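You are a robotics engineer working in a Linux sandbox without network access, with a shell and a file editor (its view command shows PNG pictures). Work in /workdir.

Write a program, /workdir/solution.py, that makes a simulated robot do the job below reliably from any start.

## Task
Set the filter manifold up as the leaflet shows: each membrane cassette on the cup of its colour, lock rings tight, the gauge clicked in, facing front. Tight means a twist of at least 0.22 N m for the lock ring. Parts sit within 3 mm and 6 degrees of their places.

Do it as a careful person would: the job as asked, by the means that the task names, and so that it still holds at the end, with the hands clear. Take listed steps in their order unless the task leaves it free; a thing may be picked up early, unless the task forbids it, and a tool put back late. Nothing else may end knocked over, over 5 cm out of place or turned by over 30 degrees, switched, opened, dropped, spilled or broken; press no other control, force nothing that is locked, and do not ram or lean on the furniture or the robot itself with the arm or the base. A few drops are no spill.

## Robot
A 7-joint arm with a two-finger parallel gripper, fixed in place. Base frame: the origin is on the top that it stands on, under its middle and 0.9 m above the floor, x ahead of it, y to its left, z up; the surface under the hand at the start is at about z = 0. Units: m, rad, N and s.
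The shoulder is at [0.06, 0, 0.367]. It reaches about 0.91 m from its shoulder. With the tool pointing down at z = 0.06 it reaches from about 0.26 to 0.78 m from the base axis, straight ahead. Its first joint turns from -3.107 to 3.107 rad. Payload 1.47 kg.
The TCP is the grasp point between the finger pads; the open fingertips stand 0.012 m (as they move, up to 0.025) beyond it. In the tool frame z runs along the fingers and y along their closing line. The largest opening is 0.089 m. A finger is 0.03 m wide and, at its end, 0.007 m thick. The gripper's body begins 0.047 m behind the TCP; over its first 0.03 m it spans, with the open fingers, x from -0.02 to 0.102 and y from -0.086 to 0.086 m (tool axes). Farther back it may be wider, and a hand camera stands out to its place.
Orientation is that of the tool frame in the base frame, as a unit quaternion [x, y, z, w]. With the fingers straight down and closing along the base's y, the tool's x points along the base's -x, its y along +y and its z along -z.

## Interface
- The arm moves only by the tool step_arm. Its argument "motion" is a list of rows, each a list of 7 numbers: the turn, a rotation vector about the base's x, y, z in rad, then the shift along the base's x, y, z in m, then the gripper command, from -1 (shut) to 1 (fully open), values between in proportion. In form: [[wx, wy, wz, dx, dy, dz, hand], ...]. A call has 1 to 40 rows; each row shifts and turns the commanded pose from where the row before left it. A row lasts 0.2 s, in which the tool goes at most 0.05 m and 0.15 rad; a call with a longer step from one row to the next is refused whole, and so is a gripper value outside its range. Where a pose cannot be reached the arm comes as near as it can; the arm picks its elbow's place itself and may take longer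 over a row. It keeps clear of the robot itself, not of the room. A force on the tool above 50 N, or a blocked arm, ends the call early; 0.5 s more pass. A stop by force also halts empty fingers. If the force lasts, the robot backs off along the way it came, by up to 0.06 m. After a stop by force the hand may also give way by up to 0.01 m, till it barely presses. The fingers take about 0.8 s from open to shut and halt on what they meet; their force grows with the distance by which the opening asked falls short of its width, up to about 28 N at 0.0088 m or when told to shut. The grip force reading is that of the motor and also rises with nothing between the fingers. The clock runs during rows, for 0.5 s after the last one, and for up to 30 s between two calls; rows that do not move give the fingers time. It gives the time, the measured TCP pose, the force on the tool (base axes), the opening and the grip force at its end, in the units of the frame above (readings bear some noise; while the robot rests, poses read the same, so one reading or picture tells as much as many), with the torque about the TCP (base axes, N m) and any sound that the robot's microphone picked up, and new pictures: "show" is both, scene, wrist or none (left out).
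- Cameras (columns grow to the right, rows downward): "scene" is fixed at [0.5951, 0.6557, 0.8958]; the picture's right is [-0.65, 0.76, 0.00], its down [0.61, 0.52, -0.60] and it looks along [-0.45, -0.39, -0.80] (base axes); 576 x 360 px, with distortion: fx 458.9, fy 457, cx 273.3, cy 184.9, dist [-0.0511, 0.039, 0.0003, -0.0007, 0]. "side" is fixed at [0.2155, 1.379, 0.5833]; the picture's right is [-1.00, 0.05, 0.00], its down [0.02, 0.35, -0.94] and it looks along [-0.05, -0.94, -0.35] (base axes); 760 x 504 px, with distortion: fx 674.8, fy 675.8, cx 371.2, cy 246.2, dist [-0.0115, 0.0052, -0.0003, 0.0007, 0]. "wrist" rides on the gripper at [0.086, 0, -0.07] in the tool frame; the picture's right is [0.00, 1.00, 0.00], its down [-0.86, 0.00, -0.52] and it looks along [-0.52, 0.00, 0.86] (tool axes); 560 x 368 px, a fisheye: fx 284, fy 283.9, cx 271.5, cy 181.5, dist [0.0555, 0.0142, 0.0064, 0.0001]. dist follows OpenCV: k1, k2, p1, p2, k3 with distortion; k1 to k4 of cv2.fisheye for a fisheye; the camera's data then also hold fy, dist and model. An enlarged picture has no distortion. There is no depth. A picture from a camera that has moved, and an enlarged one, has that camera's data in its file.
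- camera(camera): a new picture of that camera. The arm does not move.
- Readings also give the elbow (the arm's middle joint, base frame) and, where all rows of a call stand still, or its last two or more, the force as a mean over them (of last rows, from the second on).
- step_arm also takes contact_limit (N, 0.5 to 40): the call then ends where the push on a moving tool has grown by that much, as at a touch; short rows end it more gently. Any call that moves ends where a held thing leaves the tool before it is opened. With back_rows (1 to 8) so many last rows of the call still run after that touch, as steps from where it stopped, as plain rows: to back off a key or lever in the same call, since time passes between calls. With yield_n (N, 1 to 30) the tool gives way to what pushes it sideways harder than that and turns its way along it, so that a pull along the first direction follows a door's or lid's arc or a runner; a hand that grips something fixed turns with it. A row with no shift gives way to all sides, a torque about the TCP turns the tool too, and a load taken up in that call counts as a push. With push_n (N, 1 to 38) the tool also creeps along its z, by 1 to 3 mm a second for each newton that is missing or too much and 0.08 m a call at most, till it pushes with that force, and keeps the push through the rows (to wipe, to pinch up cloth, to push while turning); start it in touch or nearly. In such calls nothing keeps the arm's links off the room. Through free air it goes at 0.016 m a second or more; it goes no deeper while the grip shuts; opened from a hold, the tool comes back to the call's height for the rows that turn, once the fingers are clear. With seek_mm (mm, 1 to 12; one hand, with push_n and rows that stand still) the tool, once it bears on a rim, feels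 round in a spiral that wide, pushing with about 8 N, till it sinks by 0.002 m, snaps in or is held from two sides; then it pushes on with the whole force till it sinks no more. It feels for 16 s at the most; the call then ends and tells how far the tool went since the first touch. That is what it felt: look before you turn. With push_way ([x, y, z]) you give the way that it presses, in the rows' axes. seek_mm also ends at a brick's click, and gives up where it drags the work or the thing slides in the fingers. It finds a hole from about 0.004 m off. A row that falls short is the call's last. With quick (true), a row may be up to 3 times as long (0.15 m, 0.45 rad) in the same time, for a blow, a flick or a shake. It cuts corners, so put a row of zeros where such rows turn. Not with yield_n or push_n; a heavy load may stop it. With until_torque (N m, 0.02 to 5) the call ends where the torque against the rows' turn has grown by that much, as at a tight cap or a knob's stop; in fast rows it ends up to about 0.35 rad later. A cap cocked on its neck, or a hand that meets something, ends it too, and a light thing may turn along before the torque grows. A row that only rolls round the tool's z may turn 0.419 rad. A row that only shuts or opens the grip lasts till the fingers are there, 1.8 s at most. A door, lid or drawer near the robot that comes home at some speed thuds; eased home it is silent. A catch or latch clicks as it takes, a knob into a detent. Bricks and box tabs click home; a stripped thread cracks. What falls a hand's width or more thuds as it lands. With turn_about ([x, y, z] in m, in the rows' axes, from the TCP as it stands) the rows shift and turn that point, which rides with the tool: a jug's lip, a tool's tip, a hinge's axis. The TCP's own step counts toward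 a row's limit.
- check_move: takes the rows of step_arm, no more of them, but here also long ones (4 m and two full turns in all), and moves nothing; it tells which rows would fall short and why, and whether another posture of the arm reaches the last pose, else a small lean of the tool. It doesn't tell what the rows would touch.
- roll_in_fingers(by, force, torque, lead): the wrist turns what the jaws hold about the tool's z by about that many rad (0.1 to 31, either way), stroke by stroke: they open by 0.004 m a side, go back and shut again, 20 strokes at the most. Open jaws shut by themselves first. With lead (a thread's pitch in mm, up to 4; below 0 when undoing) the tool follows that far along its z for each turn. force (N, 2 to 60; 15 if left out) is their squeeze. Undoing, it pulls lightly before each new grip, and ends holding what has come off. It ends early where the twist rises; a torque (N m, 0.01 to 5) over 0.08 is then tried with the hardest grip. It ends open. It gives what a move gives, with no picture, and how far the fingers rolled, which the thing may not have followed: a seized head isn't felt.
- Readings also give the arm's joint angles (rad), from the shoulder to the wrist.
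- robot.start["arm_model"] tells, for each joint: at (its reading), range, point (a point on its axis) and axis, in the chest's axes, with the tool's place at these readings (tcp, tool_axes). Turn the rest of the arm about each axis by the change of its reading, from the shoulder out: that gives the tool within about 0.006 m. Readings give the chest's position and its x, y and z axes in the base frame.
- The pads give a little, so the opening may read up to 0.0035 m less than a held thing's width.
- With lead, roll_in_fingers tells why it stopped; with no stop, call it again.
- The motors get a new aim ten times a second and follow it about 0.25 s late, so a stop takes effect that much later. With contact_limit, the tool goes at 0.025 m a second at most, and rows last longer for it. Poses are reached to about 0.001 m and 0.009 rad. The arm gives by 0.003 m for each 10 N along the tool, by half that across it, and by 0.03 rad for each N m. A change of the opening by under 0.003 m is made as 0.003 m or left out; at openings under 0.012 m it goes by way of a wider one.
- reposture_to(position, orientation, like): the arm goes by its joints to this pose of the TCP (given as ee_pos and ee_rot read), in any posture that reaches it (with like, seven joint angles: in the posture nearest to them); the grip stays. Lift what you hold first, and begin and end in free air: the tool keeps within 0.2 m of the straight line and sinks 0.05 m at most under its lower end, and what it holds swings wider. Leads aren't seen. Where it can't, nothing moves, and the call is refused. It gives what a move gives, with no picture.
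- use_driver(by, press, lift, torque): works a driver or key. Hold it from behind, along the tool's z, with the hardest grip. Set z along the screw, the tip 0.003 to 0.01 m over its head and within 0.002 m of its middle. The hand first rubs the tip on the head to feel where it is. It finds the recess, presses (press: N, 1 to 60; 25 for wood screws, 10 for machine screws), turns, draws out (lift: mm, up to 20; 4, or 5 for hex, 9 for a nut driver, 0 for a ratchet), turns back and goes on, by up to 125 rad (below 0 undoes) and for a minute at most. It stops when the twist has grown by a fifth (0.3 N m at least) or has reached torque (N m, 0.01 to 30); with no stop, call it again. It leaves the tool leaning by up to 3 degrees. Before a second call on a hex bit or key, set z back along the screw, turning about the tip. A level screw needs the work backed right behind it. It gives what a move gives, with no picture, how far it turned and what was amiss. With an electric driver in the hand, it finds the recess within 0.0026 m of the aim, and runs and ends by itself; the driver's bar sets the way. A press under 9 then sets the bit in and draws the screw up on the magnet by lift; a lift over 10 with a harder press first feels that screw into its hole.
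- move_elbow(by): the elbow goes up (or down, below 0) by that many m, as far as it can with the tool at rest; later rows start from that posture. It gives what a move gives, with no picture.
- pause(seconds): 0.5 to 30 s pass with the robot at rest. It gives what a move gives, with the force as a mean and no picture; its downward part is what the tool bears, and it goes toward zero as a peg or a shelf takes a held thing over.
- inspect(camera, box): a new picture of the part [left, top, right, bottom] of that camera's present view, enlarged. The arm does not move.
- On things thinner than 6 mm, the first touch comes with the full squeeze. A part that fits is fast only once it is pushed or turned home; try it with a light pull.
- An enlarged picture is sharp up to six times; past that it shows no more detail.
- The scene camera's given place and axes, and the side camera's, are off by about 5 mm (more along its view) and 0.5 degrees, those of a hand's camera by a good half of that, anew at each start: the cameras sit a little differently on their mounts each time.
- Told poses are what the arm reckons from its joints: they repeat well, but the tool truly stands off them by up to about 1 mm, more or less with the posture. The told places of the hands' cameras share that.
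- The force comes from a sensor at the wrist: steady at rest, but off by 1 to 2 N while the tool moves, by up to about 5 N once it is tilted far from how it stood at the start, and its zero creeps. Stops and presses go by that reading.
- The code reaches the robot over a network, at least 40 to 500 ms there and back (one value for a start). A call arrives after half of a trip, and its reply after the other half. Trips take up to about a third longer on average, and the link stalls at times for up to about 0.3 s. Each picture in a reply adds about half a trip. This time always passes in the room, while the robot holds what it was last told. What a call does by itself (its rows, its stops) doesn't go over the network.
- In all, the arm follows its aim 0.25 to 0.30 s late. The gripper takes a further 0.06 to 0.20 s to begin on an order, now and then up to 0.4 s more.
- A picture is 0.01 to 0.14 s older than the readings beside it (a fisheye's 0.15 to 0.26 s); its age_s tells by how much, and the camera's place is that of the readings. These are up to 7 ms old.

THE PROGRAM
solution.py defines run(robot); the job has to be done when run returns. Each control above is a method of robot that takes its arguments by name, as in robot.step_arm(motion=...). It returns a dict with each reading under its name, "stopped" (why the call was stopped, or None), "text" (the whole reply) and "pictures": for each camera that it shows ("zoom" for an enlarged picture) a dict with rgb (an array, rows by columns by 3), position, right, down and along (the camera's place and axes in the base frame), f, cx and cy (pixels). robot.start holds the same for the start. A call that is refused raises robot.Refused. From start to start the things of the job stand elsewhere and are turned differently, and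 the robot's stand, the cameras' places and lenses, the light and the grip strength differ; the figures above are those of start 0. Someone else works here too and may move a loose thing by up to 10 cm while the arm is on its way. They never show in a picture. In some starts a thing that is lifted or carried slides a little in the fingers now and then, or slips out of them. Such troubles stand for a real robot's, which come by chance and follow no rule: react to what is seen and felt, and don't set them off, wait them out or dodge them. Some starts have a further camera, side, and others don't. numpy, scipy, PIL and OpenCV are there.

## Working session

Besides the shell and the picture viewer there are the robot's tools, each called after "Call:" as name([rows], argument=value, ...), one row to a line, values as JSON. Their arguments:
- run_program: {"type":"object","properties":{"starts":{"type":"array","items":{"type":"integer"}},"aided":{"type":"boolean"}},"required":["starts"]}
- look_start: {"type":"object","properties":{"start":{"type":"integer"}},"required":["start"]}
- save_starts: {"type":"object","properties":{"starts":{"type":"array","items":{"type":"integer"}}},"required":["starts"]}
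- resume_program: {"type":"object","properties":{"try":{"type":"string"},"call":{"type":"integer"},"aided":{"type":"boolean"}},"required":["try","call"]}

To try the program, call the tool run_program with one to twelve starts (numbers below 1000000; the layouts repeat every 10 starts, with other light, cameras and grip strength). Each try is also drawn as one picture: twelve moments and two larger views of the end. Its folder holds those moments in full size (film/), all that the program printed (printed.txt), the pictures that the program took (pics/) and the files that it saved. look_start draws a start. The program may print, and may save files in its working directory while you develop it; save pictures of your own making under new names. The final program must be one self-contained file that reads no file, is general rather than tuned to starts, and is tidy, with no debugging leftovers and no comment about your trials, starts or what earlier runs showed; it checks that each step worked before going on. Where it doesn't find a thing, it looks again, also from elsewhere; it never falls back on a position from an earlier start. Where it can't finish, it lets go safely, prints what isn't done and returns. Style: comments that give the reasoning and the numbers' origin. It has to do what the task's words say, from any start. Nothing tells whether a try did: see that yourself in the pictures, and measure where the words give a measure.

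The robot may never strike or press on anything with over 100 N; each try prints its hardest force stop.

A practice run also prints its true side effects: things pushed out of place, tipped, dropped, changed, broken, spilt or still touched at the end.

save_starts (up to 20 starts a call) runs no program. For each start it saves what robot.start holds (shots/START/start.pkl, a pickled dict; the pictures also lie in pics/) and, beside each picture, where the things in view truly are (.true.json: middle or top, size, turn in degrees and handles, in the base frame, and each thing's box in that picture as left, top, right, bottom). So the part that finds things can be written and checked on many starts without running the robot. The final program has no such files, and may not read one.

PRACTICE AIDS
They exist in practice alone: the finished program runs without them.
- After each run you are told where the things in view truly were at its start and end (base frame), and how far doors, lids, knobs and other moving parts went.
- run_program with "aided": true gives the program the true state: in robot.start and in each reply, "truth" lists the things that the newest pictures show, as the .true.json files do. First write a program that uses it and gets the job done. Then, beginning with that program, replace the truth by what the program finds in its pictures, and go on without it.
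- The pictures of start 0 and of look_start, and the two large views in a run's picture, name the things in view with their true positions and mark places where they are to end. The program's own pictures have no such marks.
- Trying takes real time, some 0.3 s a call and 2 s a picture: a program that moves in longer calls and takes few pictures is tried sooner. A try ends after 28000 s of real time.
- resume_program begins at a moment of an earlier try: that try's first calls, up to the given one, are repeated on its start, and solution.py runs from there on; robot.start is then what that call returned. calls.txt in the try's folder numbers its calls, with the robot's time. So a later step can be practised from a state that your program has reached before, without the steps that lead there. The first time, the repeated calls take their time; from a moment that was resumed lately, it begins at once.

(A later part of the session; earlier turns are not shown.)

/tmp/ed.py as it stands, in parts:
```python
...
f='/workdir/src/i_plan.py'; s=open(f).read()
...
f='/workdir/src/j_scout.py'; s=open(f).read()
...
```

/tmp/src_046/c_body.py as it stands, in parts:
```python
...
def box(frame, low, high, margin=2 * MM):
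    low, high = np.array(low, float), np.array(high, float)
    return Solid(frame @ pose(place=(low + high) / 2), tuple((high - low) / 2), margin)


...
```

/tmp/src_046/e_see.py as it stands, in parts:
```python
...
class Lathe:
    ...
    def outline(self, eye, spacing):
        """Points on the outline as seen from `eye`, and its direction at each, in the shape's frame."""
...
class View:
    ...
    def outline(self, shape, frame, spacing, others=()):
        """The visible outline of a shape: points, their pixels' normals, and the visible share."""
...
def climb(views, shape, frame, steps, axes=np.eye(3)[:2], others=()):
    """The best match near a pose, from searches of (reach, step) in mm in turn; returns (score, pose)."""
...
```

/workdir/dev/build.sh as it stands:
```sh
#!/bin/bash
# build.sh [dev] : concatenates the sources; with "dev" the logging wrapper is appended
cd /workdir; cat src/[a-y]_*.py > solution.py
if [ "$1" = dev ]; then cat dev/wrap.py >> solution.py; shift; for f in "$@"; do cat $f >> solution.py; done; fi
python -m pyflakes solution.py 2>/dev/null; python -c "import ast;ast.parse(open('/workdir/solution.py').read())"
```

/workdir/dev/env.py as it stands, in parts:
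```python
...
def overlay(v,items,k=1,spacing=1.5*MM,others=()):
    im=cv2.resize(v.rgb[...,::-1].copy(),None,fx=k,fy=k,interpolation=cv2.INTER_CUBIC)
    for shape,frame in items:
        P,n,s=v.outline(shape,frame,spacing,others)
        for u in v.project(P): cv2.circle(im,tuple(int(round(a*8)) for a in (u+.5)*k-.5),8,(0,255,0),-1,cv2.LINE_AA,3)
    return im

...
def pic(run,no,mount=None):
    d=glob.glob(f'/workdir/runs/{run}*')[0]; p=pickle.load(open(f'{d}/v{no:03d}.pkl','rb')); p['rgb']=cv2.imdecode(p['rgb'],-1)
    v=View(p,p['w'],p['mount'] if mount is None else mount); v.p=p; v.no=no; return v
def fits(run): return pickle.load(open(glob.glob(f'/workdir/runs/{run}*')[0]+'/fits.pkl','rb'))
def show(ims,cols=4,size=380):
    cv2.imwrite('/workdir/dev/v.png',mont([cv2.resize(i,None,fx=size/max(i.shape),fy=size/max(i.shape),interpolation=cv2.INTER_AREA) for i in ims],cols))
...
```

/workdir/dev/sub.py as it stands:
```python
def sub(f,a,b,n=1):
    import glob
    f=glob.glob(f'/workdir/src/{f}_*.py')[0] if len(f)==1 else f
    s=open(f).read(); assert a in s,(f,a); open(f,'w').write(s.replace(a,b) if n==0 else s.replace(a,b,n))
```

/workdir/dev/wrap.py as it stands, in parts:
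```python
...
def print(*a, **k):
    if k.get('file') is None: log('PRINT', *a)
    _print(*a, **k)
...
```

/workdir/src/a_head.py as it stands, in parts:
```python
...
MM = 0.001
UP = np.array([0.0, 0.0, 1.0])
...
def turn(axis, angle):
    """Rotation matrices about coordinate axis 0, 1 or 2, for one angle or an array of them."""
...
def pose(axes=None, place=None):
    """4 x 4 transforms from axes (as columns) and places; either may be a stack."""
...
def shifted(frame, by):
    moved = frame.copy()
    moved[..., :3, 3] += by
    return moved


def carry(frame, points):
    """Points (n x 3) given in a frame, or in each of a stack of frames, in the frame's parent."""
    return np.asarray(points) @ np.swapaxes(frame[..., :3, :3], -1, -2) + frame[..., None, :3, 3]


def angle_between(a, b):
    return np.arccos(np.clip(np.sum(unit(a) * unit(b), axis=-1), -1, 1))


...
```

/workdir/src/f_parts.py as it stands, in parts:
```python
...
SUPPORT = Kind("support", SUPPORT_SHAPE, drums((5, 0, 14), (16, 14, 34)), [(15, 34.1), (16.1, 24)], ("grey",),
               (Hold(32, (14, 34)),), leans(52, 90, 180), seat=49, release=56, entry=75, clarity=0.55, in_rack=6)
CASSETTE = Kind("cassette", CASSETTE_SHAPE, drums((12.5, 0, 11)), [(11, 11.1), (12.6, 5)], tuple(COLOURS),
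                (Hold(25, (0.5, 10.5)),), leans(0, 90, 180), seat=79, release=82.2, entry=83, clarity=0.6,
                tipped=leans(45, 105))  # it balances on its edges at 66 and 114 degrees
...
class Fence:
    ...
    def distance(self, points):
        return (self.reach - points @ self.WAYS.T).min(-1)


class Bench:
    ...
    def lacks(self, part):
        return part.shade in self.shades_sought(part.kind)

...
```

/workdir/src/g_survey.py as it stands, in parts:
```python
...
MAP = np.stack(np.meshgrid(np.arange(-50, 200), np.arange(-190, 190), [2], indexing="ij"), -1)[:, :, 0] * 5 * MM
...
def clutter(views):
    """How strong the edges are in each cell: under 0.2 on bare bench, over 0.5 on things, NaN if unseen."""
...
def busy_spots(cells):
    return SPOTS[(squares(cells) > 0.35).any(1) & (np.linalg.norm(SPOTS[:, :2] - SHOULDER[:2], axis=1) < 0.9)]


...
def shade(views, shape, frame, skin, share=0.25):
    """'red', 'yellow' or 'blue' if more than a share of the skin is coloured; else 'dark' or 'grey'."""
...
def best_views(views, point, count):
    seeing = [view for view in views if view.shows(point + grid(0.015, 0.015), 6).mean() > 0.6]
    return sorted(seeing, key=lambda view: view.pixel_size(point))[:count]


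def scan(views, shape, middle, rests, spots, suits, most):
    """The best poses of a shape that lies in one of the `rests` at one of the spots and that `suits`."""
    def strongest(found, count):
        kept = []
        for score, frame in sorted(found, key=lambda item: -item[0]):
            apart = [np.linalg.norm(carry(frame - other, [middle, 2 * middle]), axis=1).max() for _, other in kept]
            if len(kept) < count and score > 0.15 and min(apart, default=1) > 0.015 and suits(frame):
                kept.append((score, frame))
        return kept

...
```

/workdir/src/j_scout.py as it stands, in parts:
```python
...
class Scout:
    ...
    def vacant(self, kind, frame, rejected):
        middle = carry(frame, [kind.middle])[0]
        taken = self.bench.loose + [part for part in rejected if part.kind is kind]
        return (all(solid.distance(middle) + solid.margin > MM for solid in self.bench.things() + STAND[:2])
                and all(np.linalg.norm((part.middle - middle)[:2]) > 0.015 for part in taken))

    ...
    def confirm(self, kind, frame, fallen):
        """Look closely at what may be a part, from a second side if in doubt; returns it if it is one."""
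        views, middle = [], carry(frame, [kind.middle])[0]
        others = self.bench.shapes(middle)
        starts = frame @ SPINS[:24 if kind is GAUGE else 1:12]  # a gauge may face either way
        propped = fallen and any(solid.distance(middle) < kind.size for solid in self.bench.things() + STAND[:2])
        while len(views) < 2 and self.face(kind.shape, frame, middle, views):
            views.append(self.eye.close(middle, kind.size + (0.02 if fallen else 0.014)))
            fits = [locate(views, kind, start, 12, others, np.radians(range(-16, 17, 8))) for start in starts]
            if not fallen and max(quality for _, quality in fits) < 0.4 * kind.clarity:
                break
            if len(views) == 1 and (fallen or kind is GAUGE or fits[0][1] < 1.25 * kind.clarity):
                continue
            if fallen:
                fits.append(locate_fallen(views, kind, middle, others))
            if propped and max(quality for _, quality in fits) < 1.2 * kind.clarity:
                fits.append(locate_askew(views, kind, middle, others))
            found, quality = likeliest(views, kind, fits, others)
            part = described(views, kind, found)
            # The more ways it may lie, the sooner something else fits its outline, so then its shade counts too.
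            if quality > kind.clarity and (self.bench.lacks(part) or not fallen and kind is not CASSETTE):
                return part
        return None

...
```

```bash
cd /workdir; sed -n 74,290p src/e_see.py; sed -n 66,128p src/h_eye.py
```

```text
class View:
    """A picture of the wrist camera.  `mount` is how the camera truly sits, against its told place,
    and `screens` are the fixed things that block the view; both are kept up to date by their owners."""

    def __init__(self, picture, opening, mount, screens=()):
        self.rgb, self.mount, self.screens = picture["rgb"], mount, screens
        axes = np.column_stack([picture["right"], picture["down"], picture["along"]])
        self.told = pose(Rotation.from_matrix(axes).as_matrix(), picture["position"])
        self.tool = self.told @ np.linalg.inv(CAMERA_ON_TOOL)
        self.focal = np.array([picture["f"], picture.get("fy", picture["f"])])
        self.centre = np.array([picture["cx"], picture["cy"]])
        self.fisheye = picture["dist"] if picture.get("model") == "fisheye" else None
        self.size = np.array(self.rgb.shape[1::-1])
        self.robot_parts = finger_boxes(self.tool, opening) + [STAND[0], STAND[3]]
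        self.grains = {}

    @property
    def frame(self):
        return self.told @ self.mount

    @property
    def eye(self):
        return self.frame[:3, 3]

    @cached_property
    def light(self):
        """The colour of the light.  Most of any picture is the grey bench, so its lighter parts tell that."""
        return np.percentile(self.rgb[::4, ::4], 70, axis=(0, 1)).astype(np.float32) + 1

    def pixels(self, local):
        """Pixels of points that are given in the camera's axes."""
        x, y, z = local[..., 0], local[..., 1], local[..., 2]
        if self.fisheye is None:
            scale = 1 / np.maximum(z, 1e-4)
        else:
            aside = np.maximum(np.hypot(x, y), 1e-9)
            angle = np.minimum(np.arctan2(aside, z), 1.4)
            scale = angle * np.polyval([*self.fisheye[::-1], 1], angle ** 2) / aside
        return np.stack([x * scale, y * scale], -1) * self.focal + self.centre

    def project(self, points):
        frame = self.frame
        return self.pixels((points - frame[:3, 3]) @ frame[:3, :3])

    def rays(self, pixels):
        """Directions, in the base frame, of pixels of a wide picture."""
        flat = (pixels - self.centre) / self.focal
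        angle = bent = np.linalg.norm(flat, axis=-1, keepdims=True)
        for _ in range(12):
            angle = (angle + bent / np.polyval([*self.fisheye[::-1], 1], angle ** 2)) / 2
        return np.c_[unit(flat) * np.sin(angle), np.cos(angle)] @ self.frame[:3, :3].T

    def shows(self, points, border=3):
        pixels = self.project(points)
        seen = np.all((pixels > border) & (pixels < self.size - border), -1)
        for solid in [*self.robot_parts, *self.screens]:
            seen &= ~blocks(solid, points, self.eye)
        return seen

    def pixel_size(self, point):
        return np.linalg.norm(point - self.eye) / self.focal[0]

    @lru_cache(maxsize=4)
    def edges(self, blur):
        """The colour structure tensor as (strength, strength cos 2a, strength sin 2a) and its noise.

        Logarithms make the strength a contrast, the same in shade as in light.  Smoothing the
        tensor merges the two flanks of a thin line into one ridge along its middle.
        """
        image = cv2.GaussianBlur(np.log(self.rgb.astype(np.float32) + 25), (0, 0), 0.7 * blur)
        gx, gy = (cv2.Sobel(image, cv2.CV_32F, *order, scale=blur / 8) for order in ((1, 0), (0, 1)))
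        xx, yy, xy = (np.einsum("ijk,ijk->ij", a, b) for a, b in ((gx, gx), (gy, gy), (gx, gy)))
        tensor = cv2.GaussianBlur(np.dstack([xx + yy, xx - yy, 2 * xy]), (0, 0), 0.8 * blur)
        return tensor, max(6 * float(np.percentile(tensor[::2, ::2, 0], 30)), 0.012 ** 2)

    def grain(self, blur, pixels):
        """Edge directions alone at some pixels: each clear edge counts as 1, whatever its contrast."""
        if blur not in self.grains:
            tensor, noise = self.edges(blur)
            self.grains[blur] = np.uint8(127 * tensor[..., 1:] / (tensor[..., :1] + noise) + 128.5)  # to save memory
        return (sample(self.grains[blur], pixels, 128) - np.float32(128)) / 127

    def outline(self, shape, frame, spacing, others=()):
        """The visible outline of a shape: points, their pixels' normals, and the visible share."""
        eye, found = self.eye, []
        for lathe in shape:
            at = frame @ lathe.frame
            points, along = lathe.outline(carry(np.linalg.inv(at), [eye])[0], spacing)
            found.append(np.c_[carry(at, points), along @ at[:3, :3].T])
        found = np.concatenate(found)
        counts = []
        for group in ([(shape, frame)], others):
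            for lathes, at in group:
                for lathe in lathes:
                    into = np.linalg.inv(at @ lathe.frame)
                    found = found[~lathe.hides(carry(into, found[:, :3]), carry(into, [eye])[0])]
            counts.append(len(found))
        points, along = np.hsplit(found[self.shows(found[:, :3])], 2)
        run = unit(self.project(points + 0.1 * MM * along) - self.project(points))
        return points, run[:, ::-1] * [1, -1], len(points) / max(counts[0], 1)


def match(views, shape, frame, offsets, step, others=()):
    """How well edges run along the outline for each offset of the pose: about 0 by chance, 1 at best.

    `step` is the offsets' spacing; edges are blurred to it, so that none is stepped over.
    """
    total, weight = np.zeros(len(offsets)), 0.0
    for view in views:
        size = view.pixel_size(frame[:3, 3])
        if np.any(np.abs(view.project(frame[:3, 3]) - view.size / 2) > view.size / 2 + 0.1 / size):
            continue
        points, normals, share = view.outline(shape, frame, 3 * MM + step, others)
        if share < 0.25:
            continue
        blur = float(2 ** (np.round(2 * np.log2(max(0.6 * step / size, 0.7))) / 2))
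        seen = view.frame
        local = ((points - seen[:3, 3]) @ seen[:3, :3])[None] + (offsets @ seen[:3, :3])[:, None]
        wanted = np.c_[normals[:, 0] ** 2 - normals[:, 1] ** 2, 2 * normals[:, 0] * normals[:, 1]]
        grain = view.grain(blur, view.pixels(local.astype(np.float32)))
        total += share / size * np.einsum("opk,pk->o", grain, wanted) / len(points)
        weight += share / size
    return total / max(weight, 1e-9)


def grid(reach, step, axes=np.eye(3)[:2]):
    ticks = np.arange(-round(reach / step), round(reach / step) + 1) * step
    return np.stack(np.meshgrid(*[ticks] * len(axes), indexing="ij"), -1).reshape(-1, len(axes)) @ axes


def nudged(frame, change):
    """A pose shifted by change[:3] and turned about its own origin by the rotation vector change[3:]."""
    return pose(rotation(change[3:]) @ frame[:3, :3], frame[:3, 3] + change[:3])


def edge_marks(view, shape, frame, reach, others=()):
    """For each outline point the best edge within `reach` across it: (point in the shape's frame,
    normal, edge pixel, weight).  Nearer edges are preferred, as chamfers put rims side by side."""
    points, normals, _ = view.outline(shape, frame, 1.2 * MM, others)
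    if not len(points):
        return points, normals, normals, np.zeros(0)
    size = view.pixel_size(frame[:3, 3])
    tensor, noise = view.edges(1.4 if size < 0.5 * MM else 0.7)
    span = np.ceil(max(reach / size, 1.5))
    across = np.arange(-span - 0.5, span + 0.6, 0.5)
    pixels = view.project(points)
    t = sample(tensor, pixels[:, None] + normals[:, None] * across[:, None])
    nx, ny = normals.T[:, :, None]
    aligned = np.maximum(t[..., 1] * (nx ** 2 - ny ** 2) + t[..., 2] * 2 * nx * ny, 0)
    left, middle, right = np.sqrt(aligned[:, :-2]), np.sqrt(aligned[:, 1:-1]), np.sqrt(aligned[:, 2:])
    peak = (middle >= left) & (middle > right) & (aligned[:, 1:-1] > 0.6 * t[:, 1:-1, 0])
    rows, best = np.arange(len(points)), np.argmax(peak * middle * np.exp(-(across[1:-1] / span) ** 2 * 1.5), 1)
    left, middle, right, peak = (a[rows, best] for a in (left, middle, right, peak))
    found = across[1:-1][best] + peak * 0.25 * (right - left) / np.maximum(2 * middle - left - right, 1e-9)
    weight = peak * middle ** 2 / (middle ** 2 + noise)
    return carry(np.linalg.inv(frame), points), normals, pixels + normals * found[:, None], weight


def edge_misses(view, frame, marks):
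    """Weighted distances of marked edges from the outline at this pose, in mm on the part."""
    points, normals, pixels, weight = marks
    miss = np.sum((view.project(carry(frame, points)) - pixels) * normals, 1)
    return miss * weight * view.pixel_size(frame[:3, 3]) / MM


def refine(views, shape, frame, spread, others=()):
    """Fit a pose to the edges.  `spread` (6 x n) spans its freedom, each column as long as is likely.

    Returns the pose and the share of its visible outline that has an edge on it.  The edges' errors
    of about 0.1 mm go together, so however many there are, they count as three measurements a view.
    Several views may each be off by the arm's own error, 0.7 mm, across their line of sight.
    """
    def frames(x):
        asides = x[count:].reshape(len(views), -1) * 0.7 * MM
        fitted = nudged(frame, spread @ x[:count])
        return [shifted(fitted, view.told[:3, :len(aside)] @ aside) for view, aside in zip(views, asides)]

    def misses(x):
        return np.concatenate([edge_misses(*sighting) for sighting in zip(views, frames(x), marks)])

    count, several = spread.shape[1], len(views) > 1
    change = np.zeros(count + 2 * len(views) * several)
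    for reach in (2.0,) * several + (1.2, 0.7, 0.5):
        marks = [edge_marks(view, shape, at, reach * MM, others) for view, at in zip(views, frames(change))]
        weights, scale = np.concatenate([m[3] for m in marks]), reach / 3
        worth = np.sqrt(3 * len(views) / (weights @ weights + 1)) / 0.1
        change = least_squares(lambda x: np.r_[worth * scale * np.arctan(misses(x) / scale), x], change, max_nfev=12).x
    on_edge = weights * (np.abs(misses(change)) < 0.3 * weights)
    return nudged(frame, spread @ change[:count]), on_edge.sum() / max(len(weights), 30)


def freedom(aside, up, tilt, spin=0.0):
    """A spread for `refine`: mm along the bench and upward, rad about level axes and the upright one."""
    spread = np.diag([aside * MM, aside * MM, up * MM, tilt, tilt, spin])
    return spread[:, spread.any(0)]


def climb(views, shape, frame, steps, axes=np.eye(3)[:2], others=()):
    """The best match near a pose, from searches of (reach, step) in mm in turn; returns (score, pose)."""
    for reach, step in np.array(steps) * MM:
        offsets = grid(reach, step, axes)
        scores = match(views, shape, frame, offsets, step, others)
        frame = shifted(frame, offsets[np.argmax(scores - 0.1 * np.linalg.norm(offsets, axis=1))])
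    return scores.max(), frame


def paint(views, shape, frame, circles, at=None):
    """Hue, saturation and brightness (the picture's light parts count as 1) on circles of a shape."""
    found = [np.zeros((0, 3))]
    for view in views:
        points = view.outline([Lathe(None, circles, frame=at)], frame, 2 * MM, [(shape, frame)])[0]
        if len(points):
            rgb = sample(view.rgb, view.project(points)[None]).astype(np.float32)
            found.append(cv2.cvtColor(rgb / view.light, cv2.COLOR_RGB2HSV)[0])
    return np.concatenate(found)

        self.mount[:], _, moved = unpack(least_squares(misses, np.zeros(12 + 6 * max(postures) + points.size)).x)
        return moved


def foremost(tries, count):
    """The poses of the best few of some (score, pose)."""
    return [frame for _, frame in sorted(tries, key=lambda item: -item[0])[:count]]


def turned(kind, frame, axis, angle):
    """A part's pose after a turn about an axis through its middle."""
    middle = carry(frame, [kind.middle])[0]
    return pose(rotation(angle * axis), middle) @ shifted(frame, -middle)


def locate(views, kind, frame, reach, others, yaws=(0,)):
    """Measure a part that rests within `reach` mm of a pose, give or take a turn; returns (pose, quality)."""
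    if angle_between(frame[:3, 2], UP) < 0.035:  # so small a lean is an error of the last measurement
        frame = turned(kind, frame, np.cross(frame[:3, 2], UP), 1)
    upright = kind is not GAUGE and abs(frame[2, 2]) > 0.99
    tries = [climb(views, kind.shape, turned(kind, frame, UP, yaw), [(reach, 1.5), (1.5, 0.5)], others=others)
             for yaw in ((0,) if upright else yaws)]
    spread = freedom(2, 0.7, 0.015, 0 if upright else 0.08)
    # Beside a faint edge a shadow may win the coarse search, so the given pose is tried as well.
    return max((refine(views, kind.shape, start, spread, others) for start in (*foremost(tries, 1), frame)),
               key=lambda fit: fit[1])


def likeliest(views, kind, fits, others):
    """Of some (pose, quality), the one that explains the most edges.  A cassette that is upside down
    shows all the outline that it has on an upright one too, so the share alone would not do."""
    return max(fits, key=lambda fit: (fit[1] - 0.4) * sum(
        len(view.outline(kind.shape, fit[0], 2 * MM, others)[0]) for view in views))


def locate_fallen(views, kind, middle, others):
    """Measure a part that rests on the bench in any way, near a point; returns (pose, quality)."""
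    tries = [climb(views, kind.rough, shifted(rest, middle * [1, 1, 0]), [(14, 2)], others=others)
             for rest in kind.standing + kind.lying]
    fits = [locate(views, kind, start, 6, others, np.radians(range(-9, 10, 3))) for start in foremost(tries, 6)]
    return likeliest(views, kind, fits, others)


def locate_askew(views, kind, middle, others):
    """Measure a part that leans on something, in two or more pictures; returns (pose, quality).

    The ways that its axis may point are tried so closely that its ends are never more than 3 mm off.
    """
    count = int(4 * np.pi * (kind.size / 0.005) ** 2)
    axes = turn(2, np.arange(count) * np.pi * (3 - np.sqrt(5))) @ turn(1, np.arccos(np.linspace(1, -1, count)))
    if kind is GAUGE:  # it stands in a hole or lies, but leans only a little
        axes = np.array([rest[:3, :3] for rest in kind.standing + kind.lying])
    starts = pose(axes, middle - axes @ kind.middle)
    fits = []
    for start in foremost([climb(views, kind.rough, start, [(15, 3)], np.eye(3), others) for start in starts], 8):
        tries = [climb(views, kind.shape, turned(kind, start, nudge, 1), [(3, 1)], np.eye(3), others)
                 for nudge in grid(0.002, 0.002, np.eye(3)) / kind.size]
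        fits.append(refine(views, kind.shape, foremost(tries, 1)[0], freedom(2, 2, 0.08, 0.08), others))
    return likeliest(views, kind, fits, others)


def locate_held(view, kind, frame, bumped=True):
```

```bash
cd /workdir; cat > /tmp/t2.py <<'EOF'
exec(open('/workdir/dev/env.py').read())
V=[pic('048_start58',n) for n in (61,62,63,64)]; W=[pic('048_start58',n) for n in (67,68)]
F=[f for f in fits('048_start58') if f['views']==[67,68] and f['q']>.9]; print([(f['who'],f['q']) for f in F])
cells=clutter(V); near=np.array([-.0247,-.4415,.016])
print('cell',np.nanmax(cells[np.linalg.norm(MAP[...,:2]-[-.011,-.451],axis=-1)<.02]))
sp=busy_spots(cells); print(sp[np.linalg.norm(sp-near,axis=1)<.08])
for s in sp[np.linalg.norm(sp-near,axis=1)<.08]:
    nv=best_views(V,s+.015*UP,3); r=max([climb(nv,SUPPORT.shape,shifted(r,s),[(28,4)]) for r in SUPPORT.lying],key=lambda x:x[0]); print(s,r[0],carry(r[1],[SUPPORT.middle]),shade(V,SUPPORT.shape,r[1],SUPPORT.skin,.4))
show([v.rgb[...,::-1] for v in V]+[overlay(w,[(SUPPORT.shape,F[-1]['frame'])]) for w in W],3,450)
EOF
python /tmp/t2.py
```

```text
[(['g', 'locate_askew'], np.float64(0.9957511197207404))]
cell 0.8437375920532045
[[-0.0275 -0.4775  0.    ]
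 [-0.0275 -0.4275  0.    ]
 [ 0.0225 -0.4775  0.    ]
 [ 0.0225 -0.4275  0.    ]]
[-0.0275 -0.4775  0.    ] 0.42268552968274326 [[-0.0115 -0.4495  0.016 ]] grey
[-0.0275 -0.4275  0.    ] 0.4018081026919809 [[-0.0115 -0.4515  0.016 ]] grey
[ 0.0225 -0.4775  0.    ] 0.40600061039724017 [[-0.0015 -0.4535  0.017 ]] grey
[ 0.0225 -0.4275  0.    ] 0.3882959268115735 [[-0.0055 -0.4555  0.017 ]] grey
```

View /workdir/dev/v.png

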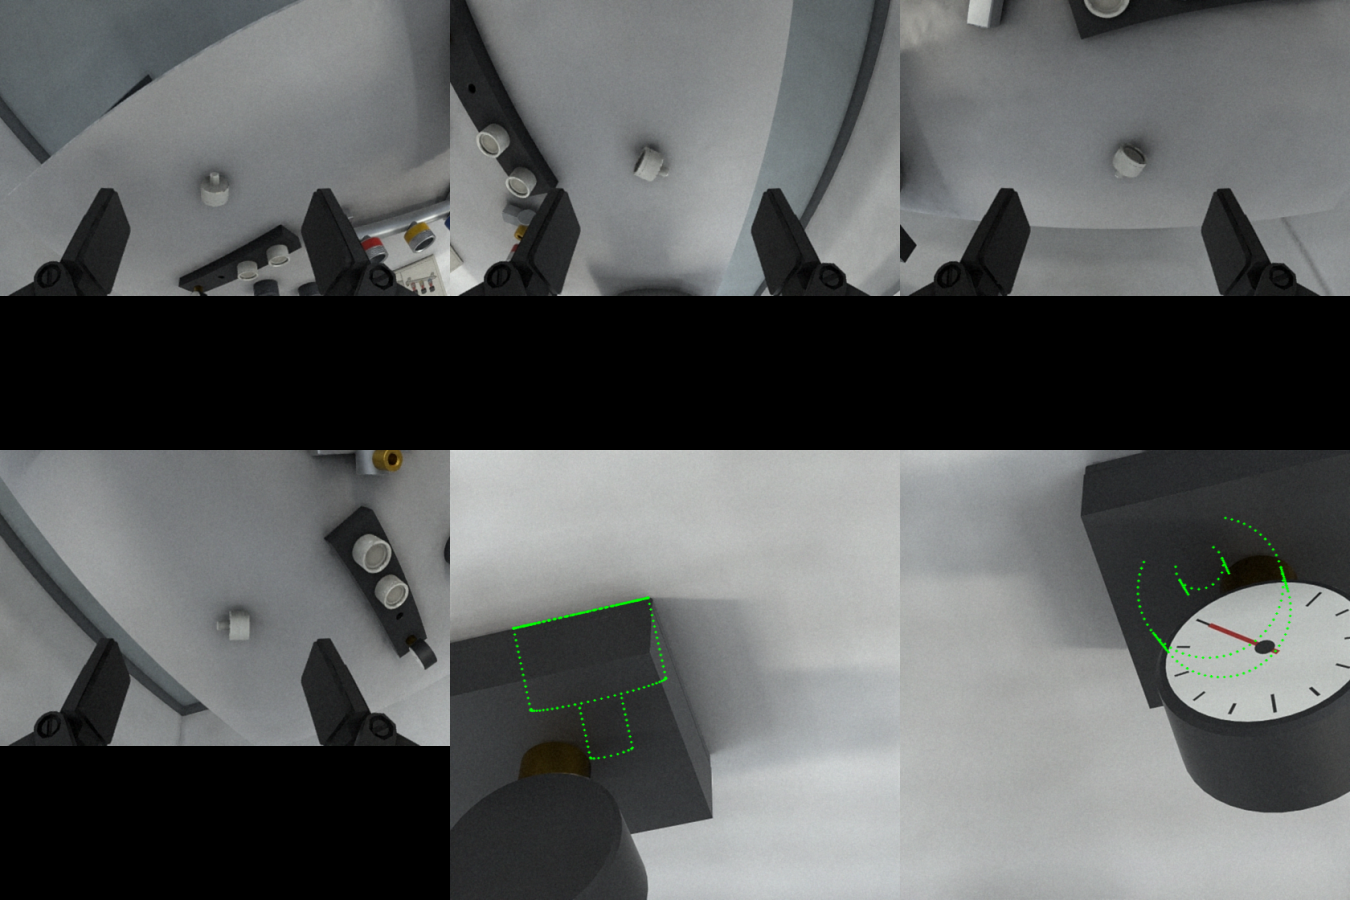

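```bash
cd /workdir; cat dev/regress.py; grep -c "" /dev/null; for r in runs/04[3-8]*; do n=$(grep -c "\] circle" $r/log.txt); [ $n -gt 0 ] && echo -n "$(basename $r):$n "; done; echo; du -sh runs; df -h /workdir | tail -1
```

```text
"""Survey regression on saved sweeps: manifold and candidates against the truth."""
exec(open('/workdir/dev/env.py').read())
np.set_printoptions(precision=1,suppress=True)
def check(run):
    d=glob.glob(f'/workdir/runs/{run}*')[0]; V=[]
    for n in range(1,15):
        try: v=pic(run,n,pose())
        except FileNotFoundError: break
        if v.fisheye is None: break
        V.append(v)
    last=sorted(glob.glob(d+'/v*.pkl'))[-1]; m=pickle.load(open(last,'rb'))['mount']
    T=list({(t['name'],tuple(t['centre'])):t for v in V for t in v.p['truth']}.values())
    b=Bench(); mount=pose()
    for v in V: v.screens=b.screens; v.mount=mount
    t0=time.process_time(); b.leaflets=find_leaflets(V); b.update(); found=find_manifold(V,busy_spots(clutter(V)))
    M=[t for t in T if t['name']=='filter manifold'][0]
    if not found: print(run,'NO MANIFOLD'); return
    fr,col=found; mount[:]=m
    b.set_manifold(carry(fr,np.outer([-CUP_SPACING,0,CUP_SPACING,PORT_OFFSET],[1,0,0])),[*col,'port'])
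    out=f"{run} {col} {np.linalg.norm(carry(fr,[[-.01,0,0]])[0][:2]-M['centre'][:2])*1e3:.0f}mm {time.process_time()-t0:.0f}s"
    s=Scout(None,None,b); spots=busy_spots(clutter(V)); spots=spots[np.linalg.norm(spots-fr[:3,3],axis=1)<.55]; out+=f' spots {len(spots)}'
    for k in s.sought():
        C=s.candidates(V,k,spots,[],False); marks=''
        for f in C:
            mid=carry(f,[k.middle])[0]; t=[t for t in T if t['name'].endswith(k.name) and np.linalg.norm(mid[:2]-t['centre'][:2])<.011]
            if not b.missing(k): break
            marks+='+' if t else '-'
            if t: b.add(Part(k,shifted(f,(t[0]['centre']-mid)*[1,1,0]),t[0]['name'].split()[0]))
        out+=f" | {k.name} {marks}{'!!!' if b.missing(k) else ''}"
    print(out,f'{time.process_time()-t0:.0f}s',flush=True)
for run in sys.argv[1:]: check(run)
0
046_start54:3 046_start55:1 046_start56:1 047_start56:1 048_start53:11 048_start58:1 
4.9G	runs
/dev/vda        252G  6.4G   75G   8% /
```

```bash
cd /workdir; ls runs | tr '\n' ' '; echo; grep -h "\] circle\|\] candidates.*\|confirm" runs/046_start5[456]/log.txt runs/048_start53/log.txt | grep -A1 "\] circle" | grep candidates | cut -c1-200; grep -c "\] circle" runs/04[0-5]*/log.txt | grep -v ":0"
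```

```text
002_start7 003_start7 004_start2 005_start0 006_start0 007_start3 008_start3 009_start3 010_start3 011_start3 012_start3 013_start3 014_start3 015_start3 016_start3 017_start3 018_start3 019_start11 020_start0 020_start1 020_start2 021_start13 021_start14 021_start15 021_start16 021_start17 021_start18 021_start19 022_start3 023_start3 024_start3 025_start19 026_start1 027_start1 027_start5 028_start1 028_start2 028_start5 028_start9 029_start2 030_start20 030_start21 030_start22 030_start23 030_start24 030_start25 030_start26 030_start27 030_start28 030_start29 031_start24 032_start24 033_start22 033_start24 033_start25 033_start28 034_start30 034_start36 035_start22 035_start24 035_start25 035_start28 035_start30 035_start36 036_start40 036_start41 036_start42 036_start43 036_start44 036_start45 036_start46 036_start47 036_start48 036_start49 037_start40 037_start41 037_start42 037_start43 037_start44 037_start45 037_start46 037_start48 037_start49 037_start57 038_start46 039_start46 040_start46 041_start0 042_start0 043_start2 044_start2 045_start42 046_start50 046_start51 046_start52 046_start53 046_start54 046_start55 046_start56 046_start58 046_start59 046_start67 047_start56 048_start53 048_start58 
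[329 621s] candidates cassette spots 50 [[28.0, 462.0, 6.0, 0], [38.0, 462.0, 12.0, 90]] (12s)
[476 895s] candidates lock ring spots 51 [[377.0, -67.0, 16.0, 0], [377.0, -67.0, 16.0, 180], [306.0, 174.0, 26.0, 90], [332.0, 146.0, 26.0, 90]] (10s)
[683 1357s] candidates lock ring spots 76 [[328.0, 2.0, 16.0, 0], [326.0, 0.0, 16.0, 180], [-12.0, 255.0, 26.0, 90], [363.0, 369.0, 26.0, 90]] (13s)
[406 613s] candidates lock ring spots 73 [[408.0, 92.0, 16.0, 0], [406.0, 92.0, 16.0, 180], [361.0, 395.0, 16.0, 180], [80.0, 289.0, 26.0, 90]] (14s)
[310 463s] candidates cassette spots 81 [[357.0, 170.0, 6.0, 180], [234.0, -94.0, 12.0, 90], [255.0, 54.0, 12.0, 90], [349.0, 154.0, 12.0, 90]] (18s)
[167 338s] candidates cassette spots 43 [[142.0, 484.0, 6.0, 0], [145.0, 470.0, 12.0, 90]] (11s)
[216 449s] candidates cassette spots 42 [[116.0, 527.0, 6.0, 180], [110.0, 525.0, 12.0, 90], [120.0, 525.0, 12.0, 90]] (14s)
[263 562s] candidates cassette spots 36 [[-17.0, 519.0, 6.0, 0]] (11s)
[310 667s] candidates cassette spots 36 [[-23.0, 533.0, 6.0, 0]] (9s)
[357 769s] candidates cassette spots 37 [[12.0, 535.0, 6.0, 180], [4.0, 535.0, 12.0, 90], [12.0, 539.0, 12.0, 90], [14.0, 529.0, 12.0, 90]] (12s)
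[411 895s] candidates gauge spots 46 [[-29.0, -432.0, 10.0, 90], [296.0, -331.0, 10.0, 90], [143.0, -231.0, 44.0, 112], [199.0, -224.0, 10.0, 90]] (28s)
[545 1189s] candidates cassette spots 36 [[-8.0, 531.0, 12.0, 90]] (9s)
[588 1289s] candidates cassette spots 35 [[-7.0, 531.0, 6.0, 0]] (11s)
[691 1500s] candidates cassette spots 17 [[16.0, 568.0, 6.0, 180]] (6s)
[738 1611s] candidates cassette spots 17 [[32.0, 574.0, 12.0, 90], [38.0, 574.0, 12.0, 90], [36.0, 562.0, 12.0, 90]] (7s)
[781 1712s] candidates cassette spots 21 [[36.0, 568.0, 6.0, 0], [38.0, 557.0, 12.0, 90]] (7s)
```

```bash
cd /workdir; cp -r src /tmp/src_048; cat > /tmp/e5.py <<'EOF'
exec(open('/workdir/dev/sub.py').read())
sub('e','''    `step` is the offsets' spacing; edges are blurred to it, so that none is stepped over.
    """
    total, weight = np.zeros(len(offsets)), 0.0
''','''    `step` is the offsets' spacing; edges are blurred to it, so that none is stepped over.  A glimpse from
    afar may fit by chance, so one view with pixels of 1.5 mm that fits nothing is counted in.
    """
    total, weight = np.zeros(len(offsets)), 1 / (1.5 * MM)
''')
sub('e','''    return total / max(weight, 1e-9)
''','''    return total / weight
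''')
sub('g','score > 0.15','score > 0.12')
sub('j','''            # The more ways it may lie, the sooner something else fits its outline, so then its shade counts too.
            if quality > kind.clarity and (self.bench.lacks(part) or not fallen and kind is not CASSETTE):
                return part
''','''            shown = np.mean([view.outline(kind.shape, found, 3 * MM, others)[2] for view in views])
            if quality > kind.clarity and shown > 0.3 and self.vacant(kind, found, []):
                # The more ways it may lie, the sooner something else fits its outline, so then its shade counts too.
                if self.bench.lacks(part) or not fallen and kind is not CASSETTE:
                    return part
''')
EOF
python /tmp/e5.py; cat > /tmp/t3.py <<'EOF'
exec(open('/workdir/dev/env.py').read())
V=[pic('048_start58',n) for n in (61,62,63,64)]
cells=clutter(V); near=np.array([-.0247,-.4415,.016]); sp=busy_spots(cells); sp=sp[np.linalg.norm(sp-near,axis=1)<.35]
rack=box(pose(turn(2,np.radians(-74)),[.173,-.521,0]),(-.12,-.03,-1),(.12,.03,1))
k=SUPPORT
for s,f in scan(V,k.rough,k.middle,k.standing+k.lying,sp,lambda f: rack.distance(carry(f,[k.middle])[0])>0 and shade(V,k.shape,f,k.skin,.4)=='grey',6): print(round(s,2),carry(f,[k.middle]),round(np.degrees(angle_between(f[:3,2],UP))))
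EOF
python /tmp/t3.py; (python dev/regress.py 046_start50 046_start51 046_start52 046_start53 046_start54 > /tmp/r1.txt 2>&1 &); python dev/regress.py 046_start55 046_start56 046_start67 048_start58 046_start59; sleep 15; cat /tmp/r1.txt
```

```text
0.48 [[-0.0115 -0.4515  0.016 ]] 90
0.36 [[ 0.1545 -0.3235  0.016 ]] 90
0.33 [[ 0.0025 -0.4575  0.016 ]] 90
0.27 [[ 0.2425 -0.6975  0.0145]] 52
0.27 [[ 0.1485 -0.3375  0.023 ]] 0
0.26 [[ 0.2045 -0.3615  0.0145]] 52
046_start55 ['blue', 'yellow', 'red'] 0mm 33s spots 179 | cassette +++ | lock ring +++ | support +++ | gauge + | funnel +++ 67s
046_start56 ['blue', 'yellow', 'red'] 1mm 25s spots 177 | cassette +++ | lock ring +++ | support +++ | gauge + | funnel +++ 64s
046_start67 ['blue', 'yellow', 'red'] 4mm 25s spots 166 | cassette +++ | lock ring +++ | support +++ | gauge + | funnel +++ 56s
048_start58 ['blue', 'yellow', 'red'] 4mm 29s spots 184 | cassette +++ | lock ring +++ | support +++ | gauge + | funnel +++ 73s
046_start59 ['blue', 'yellow', 'red'] 1mm 24s spots 189 | cassette +++ | lock ring +++ | support +++ | gauge + | funnel +++ 62s
046_start50 ['blue', 'yellow', 'red'] 2mm 37s spots 186 | cassette +++ | lock ring +++ | support +++ | gauge + | funnel +++ 72s
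046_start51 ['blue', 'yellow', 'red'] 2mm 23s spots 189 | cassette +++ | lock ring +++ | support +++ | gauge + | funnel +++ 62s
046_start52 ['blue', 'yellow', 'red'] 4mm 26s spots 181 | cassette +++ | lock ring +++ | support +++ | gauge + | funnel +++ 60s
046_start53 ['blue', 'yellow', 'red'] 1mm 29s spots 190 | cassette +++ | lock ring +++ | support +++ | gauge + | funnel +++ 70s
046_start54 ['blue', 'yellow', 'red'] 4mm 23s spots 175 | cassette +++ | lock ring +++ | support +++ | gauge + | funnel +++ 59s
```

```bash
cd /workdir; sed -n 30,90p src/a_head.py; cat src/d_arm.py; sed -n 1,68p src/h_eye.py; sed -n 128,220p src/h_eye.py
```

```text
def unit(v):
    return v / np.maximum(np.linalg.norm(v, axis=-1, keepdims=True), 1e-12)


def wrap(angle):
    return (angle + np.pi) % (2 * np.pi) - np.pi


def turn(axis, angle):
    """Rotation matrices about coordinate axis 0, 1 or 2, for one angle or an array of them."""
    angle = np.asarray(angle, float)
    i, j = (axis + 1) % 3, (axis + 2) % 3
    m = np.zeros(angle.shape + (3, 3))
    m[..., axis, axis] = 1
    m[..., i, i] = m[..., j, j] = np.cos(angle)
    m[..., j, i] = np.sin(angle)
    m[..., i, j] = -np.sin(angle)
    return m


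def rotation(vector):
    return Rotation.from_rotvec(vector).as_matrix()


def rotation_vector(matrix):
    return Rotation.from_matrix(matrix).as_rotvec()


def pose(axes=None, place=None):
    """4 x 4 transforms from axes (as columns) and places; either may be a stack."""
    axes = np.eye(3) if axes is None else np.asarray(axes, float)
    place = np.zeros(3) if place is None else np.asarray(place, float)
    m = np.zeros(np.broadcast_shapes(axes.shape[:-2], place.shape[:-1]) + (4, 4))
    m[..., :3, :3], m[..., :3, 3], m[..., 3, 3] = axes, place, 1
    return m


def shifted(frame, by):
    moved = frame.copy()
    moved[..., :3, 3] += by
    return moved


def carry(frame, points):
    """Points (n x 3) given in a frame, or in each of a stack of frames, in the frame's parent."""
    return np.asarray(points) @ np.swapaxes(frame[..., :3, :3], -1, -2) + frame[..., None, :3, 3]


def angle_between(a, b):
    return np.arccos(np.clip(np.sum(unit(a) * unit(b), axis=-1), -1, 1))


def in_line(places):
    """A level frame in the middle of some places, with x from the first to the last."""
    span = places[-1] - places[0]
    return pose(turn(2, np.arctan2(span[1], span[0])), np.mean(places, 0))


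# ---------------------------------------------------------------------------------------------
# The arm.
# ---------------------------------------------------------------------------------------------
class Arm:
    """Moves in absolute poses.  The robot's rows are relative, so the commanded pose is tracked."""

    def __init__(self, robot):
        self.robot = robot
        self.state = robot.start
        self.aim = self.tool
        self.opening = min(self.width, FULL_OPENING)
        self.at_rest = False
        self.holding = None  # the width of what the fingers hold
        self.heard = ""

    @property
    def tool(self):
        return pose(Rotation.from_quat(self.state["ee_rot"]).as_matrix(), self.state["ee_pos"])

    @property
    def joints(self):
        return np.array(self.state["joint angles"])

    @property
    def width(self):
        return self.state["grip_width"]

    def note(self, reply):
        """Take in a reply; False if the robot stopped early.  Fingers that close on mean a lost part."""
        self.state, self.at_rest = reply, False
        self.heard += str(reply.get("heard") or "")
        if reply["stopped"]:
            self.aim = self.tool
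        if self.holding and (self.width < self.holding - 7 * MM or "left the tool" in str(reply["stopped"])):
            raise Slipped("the part slipped out of the fingers")
        return not reply["stopped"]

    def rest(self):
        """Wait till the arm stands still: it follows 0.3 s late, and pictures are up to 0.26 s old."""
        if not self.at_rest:
            self.note(self.robot.pause(seconds=0.5))
            self.at_rest = True

    def rows(self, targets, step=np.inf, step_angle=np.inf):
        rows = []
        for start, end in zip([self.aim, *targets], targets):
            shift, spin = end[:3, 3] - start[:3, 3], rotation_vector(end[:3, :3] @ start[:3, :3].T)
            count = int(max(1, np.ceil(np.linalg.norm(shift) / step), np.ceil(np.linalg.norm(spin) / step_angle)))
            rows += [np.r_[spin / count, shift / count, 2 * self.opening / FULL_OPENING - 1].tolist()] * count
        return rows

    def move(self, *targets, step=0.03, step_angle=0.14, **limits):
        """Go straight through some poses, in rows of at most these steps; False if the robot stopped on the way."""
        rows, self.aim = self.rows(targets, step, step_angle), targets[-1]
        return all(self.note(self.robot.step_arm(motion=rows[i:i + 40], **limits)) for i in range(0, len(rows), 40))

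    def grip(self, opening):
        self.opening = float(np.clip(opening, 0, FULL_OPENING))
        self.move(self.aim)

    def reaches(self, targets):
        """Whether the controller can go straight through these poses from the present posture."""
        return "would fall short" not in self.robot.check_move(motion=self.rows(targets))["text"]

    def repose(self, joints, splits=3):
        """Go to a posture by the joints; False if the controller will not.

        It refuses a way on which a held part would rock, but takes it in shorter pieces.
        """
        tool = link_frames(joints)[-1]
        try:
            reply = self.robot.reposture_to(position=tool[:3, 3].tolist(), like=joints.tolist(),
                                            orientation=Rotation.from_matrix(tool[:3, :3]).as_quat().tolist())
        except self.robot.Refused:
            if not splits:
                return self.glide(joints)
            return self.repose((self.joints + joints) / 2, splits - 1) and self.repose(joints, splits - 1)
        self.aim = tool
        if not self.note(reply):
            raise Failed("the arm was stopped on its way")
        return True

    def glide(self, joints):
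        """Take the tool the same way by plain rows, which is gentler.  The controller then places the elbow
        itself, so this is done only where following the tool leads to about the same posture."""
        count = int((np.abs(joints - self.joints) / np.r_[[0.2] * 6, 0.4]).max()) + 1
        tools, followed = link_frames(np.linspace(self.joints, joints, count + 1)[1:])[-1], self.joints
        for tool in tools:
            followed = follow(np.nan_to_num(followed), tool)
        if not (np.abs(followed - joints).max() < 0.5 and self.reaches(tools)):
            return False
        if not self.move(*tools):
            raise Failed("the arm was stopped on its way")
        return True

    def pass_through(self, waypoint):
        """Go straight to a posture; a part is carried gently, so that it isn't flung far if it slips.

        The controller does not know the room, so it gets legs so short that they leave it no choice of its own.
        """
        if self.holding and self.glide(waypoint) and np.abs(waypoint - self.joints).max() < 0.35:
            return True
        legs = int((np.abs(waypoint - self.joints) / [1.2, 0.8, 1.2, 0.8, 1.6, 1.2, 6.2]).max()) + 1
        return all(self.repose(joints) for joints in np.linspace(self.joints, waypoint, legs + 1)[1:])

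    def travel(self, goal, balls, solids, floor):
        """Go to a posture round the solids; False if there is no way or the robot would not take it."""
        for scatter in (0, 0.2, 0.4):
            waypoints = route(self.joints, goal, balls, solids, floor, scatter)
            if waypoints and all(self.pass_through(waypoint) for waypoint in waypoints):
                return True
        return False


# ---------------------------------------------------------------------------------------------
# The wrist camera.
# ---------------------------------------------------------------------------------------------
class Eye:
    """Takes pictures with the arm at rest and measures things in them."""

    def __init__(self, arm, bench):
        self.arm, self.bench = arm, bench
        self.mount = pose()
        self.drifts = []
        self.lens = arm.robot.camera(camera="wrist")["pictures"]["wrist"]

    def view_from(self, tool, opening):
        """The camera as it would stand with the tool there, for working out what it would see."""
        right, down, along, position = (tool @ CAMERA_ON_TOOL)[:3].T
        picture = dict(self.lens, right=right, down=down, along=along, position=position)
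        return View(picture, opening, self.mount, self.bench.screens)

    def developed(self, picture):
        """The camera's told place is steadily about 1 mm off the tool's, which is what the arm goes by."""
        self.drifts.append(picture["position"] - (self.arm.tool @ CAMERA_ON_TOOL)[:3, 3])
        picture = dict(picture, position=picture["position"] - np.mean(self.drifts[-20:], 0))
        return View(picture, self.arm.width, self.mount, self.bench.screens)

    def wide(self):
        self.arm.rest()
        return self.developed(self.arm.robot.camera(camera="wrist")["pictures"]["wrist"])

    def close(self, point, radius):
        """An enlarged picture of a ball of this radius round a point."""
        self.arm.rest()
        view = self.view_from(self.arm.tool, self.arm.width)
        half = np.clip(1.1 * radius / view.pixel_size(point), 31, 170)  # 31 px: the sixfold limit of detail
        middle = np.clip(view.project(point), half, view.size - half)
        reply = self.arm.robot.inspect(camera="wrist", box=np.r_[middle - half, middle + half].tolist())
        return self.developed(reply["pictures"]["zoom"])

    def calibrate(self, sightings, points):
        """Work out the camera's mount and some points of known height from (posture, point, view, where it appeared).

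        Postures and points are given by their numbers.  A sighting is good to 0.2 mm across the line of sight and
        0.7 mm along it.  The mount is told to 2.5 mm (4 along its view) and 0.3 degrees, and each posture to
        0.5 mm and 0.1 degrees.
        """
        postures, numbers, views, places = zip(*sightings)
        told = np.array([view.told for view in views])
        local = np.array([carry(np.linalg.inv(view.frame), [place])[0] for view, place in zip(views, places)])

        def unpack(x):
            mount, errors, moves = np.split(x, [6, len(x) - points.size])
            errors = errors.reshape(-1, 6)[list(postures)]
            return (pose(rotation(0.005 * mount[3:]), mount[:3] * [2.5, 2.5, 4] * MM),
                    pose(rotation(0.002 * errors[:, 3:]), 0.5 * MM * errors[:, :3]),
                    points + moves.reshape(-1, 3) * [10, 10, 0.5] * MM)

        def misses(x):
            mount, errors, moved = unpack(x)
            cameras = told @ mount
            miss = carry(pose(errors[:, :3, :3] @ cameras[:, :3, :3], (errors + cameras)[:, :3, 3]), local[:, None])
            miss = miss[:, 0] - moved[list(numbers)]
            sight = unit(moved[list(numbers)] - cameras[:, :3, 3])
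            depth = np.sum(miss * sight, 1, keepdims=True) * sight
            return np.r_[x, 2 * np.arcsinh(((miss - depth) / 0.2 + depth / 0.7) / MM / 2).ravel()]

        self.mount[:], _, moved = unpack(least_squares(misses, np.zeros(12 + 6 * max(postures) + points.size)).x)
        return moved
def locate_held(view, kind, frame, bumped=True):
    """Measure a part in the fingers; returns (pose, quality).  Between flat pads it can only slide and pitch.

    One picture tells its pose to about 1 mm and 2 degrees, which is no better than the grasp was aimed.
    So a small difference is only half believed; a large one means that it has slid, and that is downward.
    Only its stem tells how the gauge is pitched, so it is taken to hang straight unless it has been bumped.
    """
    x, y, z = view.tool[:3, :3].T
    side = unit(np.cross(y, UP))
    down, pads, shape = np.cross(y, side), view.tool[:3, 3] + 0.015 * z, kind.shape
    if kind is GAUGE and abs(frame[:3, 1] @ y) > 0.7:
        pads, shape = (frame @ GAUGE_SHAPE[1].frame)[:3, 3] - 10 * MM * frame[:3, 1], GAUGE_EDGE_ON

    def spread(sink, slide, pitch):
        pivot = np.cross(y, frame[:3, 3] - pads)
        return np.array([[*down * sink * MM, 0, 0, 0], [*side * slide * MM, 0, 0, 0], [*y * 0.5 * MM, 0, 0, 0],
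                         [*pivot * pitch, *y * pitch], [0, 0, 0, *x * 0.008]]).T

    def shown(start):
        return max(len(view.outline(shape, start, 2 * MM)[0]), 1)

    def worth(start, scores, offsets=0, doubt=1):
        """The edges that a pose explains, so that none wins by hiding some of its outline.  Against others
        that look the same, it gives up 0.01 a mm sideways, 0.002 a mm downward and 0.005 a degree."""
        moved = carry(start @ np.linalg.inv(frame), [pads])[0] + offsets - pads
        unlikely = 10 * np.abs(moved @ side) + 2 * np.abs(moved @ down) + 0.3 * angle_between(start[:3, 2], frame[:3, 2])
        return (scores - 0.2) * shown(start) / shown(frame) - doubt * unlikely

    def best(start, offsets, step):
        scores = worth(start, match([view], shape, start, offsets, step), offsets)
        return scores.max(), shifted(start, offsets[scores.argmax()])

    sinks, slides = np.meshgrid(np.arange(-0.008, 2 * kind.middle[2], 1.5 * MM), np.arange(-9, 10, 1.5) * MM)
    tries = []
    for pitch in np.radians(range(-32, 33, 4) if bumped or kind is not GAUGE else [0]):
        pitched = pose(rotation(pitch * y), pads) @ shifted(frame, -pads)
        _, start = best(pitched, np.outer(sinks, down) + np.outer(slides, side), 1.5 * MM)
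        tries.append(best(start, grid(1.5 * MM, 0.5 * MM, np.array([down, side, y])), 0.5 * MM))
    fits = [refine([view], shape, start, spread(2, 0.7, 0.05)) for start in foremost(tries, 3)]
    slid = max(fits, key=lambda fit: worth(*fit, doubt=1.5))
    kept = refine([view], shape, frame, spread(0.6, 0.6, 0.012))
    return slid if worth(*slid, doubt=0.5) > worth(*kept) + 0.08 else kept


def along_axis(views, shape, frame, heights, others):
    """The best match near an upright axis, at one of some heights (mm).

    In one picture a shift along the line of sight shows only as a slight change of size,
    so of two poses that look alike, the one nearer the axis wins, by 0.02 a mm.
    """
    offsets = (grid(4 * MM, MM)[:, None] + np.outer(heights, UP) * MM).reshape(-1, 3)
    scores = match(views, shape, frame, offsets, MM, others) - 20 * np.linalg.norm(offsets[:, :2], axis=1)
    return climb(views, shape, shifted(frame, offsets[scores.argmax()]), [(0.5, 0.5)], others=others)[1]


def locate_seat(view, seat, others):
    """Measure a seat; returns its pose, or None if it isn't seen.

    What counts is the topmost part on it, as the next one goes onto that.  But that may be hidden,
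    and a funnel's lines look all alike from above; then the cup itself has to do.
    """
    layers = seat.layers
    for shape, frame in (layers[-1], layers[0]):
        if shape is not FUNNEL_SHAPE:
            rest = others + [layer for layer in layers if layer[0] is not shape]
            start = along_axis([view], shape, frame, range(-6, 1) if shape is RING_SHAPE else [0], rest)
            found, quality = refine([view], shape, start, freedom(1.5, 0.4, 0), rest)
            if quality > 0.4:  # the held part and its shadow cover some of it
                return shifted(seat.frame, (found - frame)[:3, 3] * [1, 1, 0])
    return None


def locate_seated(views, kind, frame, others):
    """Measure a part that should sit in this pose, but may be higher or lower; returns (pose, quality)."""
    frame = along_axis(views, kind.shape, frame, range(-7 if kind is RING else -3, 9), others)
    return refine(views, kind.shape, frame, freedom(1, 2, 0.04, 0.08 * (kind is GAUGE)), others)


def dial_side_up(views, frame):
    """The gauge's pose with the dial on its -y side.  The dial's brightness is over 0.9, the back's under 0.5."""
    front, back = (np.sum(paint(views, GAUGE_SHAPE, frame, [(12, z)], GAUGE_SHAPE[1].frame)[:, 2].clip(0.4, 1) - 0.7)
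                   for z in (20.1, -0.1))
    return frame if front >= back else frame @ pose(turn(2, np.pi))


def described(views, kind, frame):
    """A measured part, with what its colours tell."""
    frame = dial_side_up(views, frame) if kind is GAUGE else frame
    return Part(kind, frame, shade(views, kind.shape, frame, kind.skin))
```

```bash
cd /workdir; cat > /tmp/e6.py <<'EOF'
exec(open('/workdir/dev/sub.py').read())
sub('e','''    `step` is the offsets' spacing; edges are blurred to it, so that none is stepped over.  A glimpse from
    afar may fit by chance, so one view with pixels of 1.5 mm that fits nothing is counted in.
    """
    total, weight = np.zeros(len(offsets)), 1 / (1.5 * MM)
''','''    `step` is the offsets' spacing; edges are blurred to it, so that none is stepped over.  A glimpse in
    a wide picture may fit by chance, so one with pixels of 1.5 mm that fits nothing is counted in.
    """
    total, weight = np.zeros(len(offsets)), 1 / (1.5 * MM) if any(view.fisheye for view in views) else 1e-9
''')
sub('e','''self.fisheye = picture["dist"] if''','''self.fisheye = list(picture["dist"]) if''')
EOF
python /tmp/e6.py; python /tmp/t3.py | head -2; cp -r src /tmp/src_049; dev/build.sh dev
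```

```text
0.48 [[-0.0115 -0.4515  0.016 ]] 90
0.36 [[ 0.1545 -0.3235  0.016 ]] 90
```

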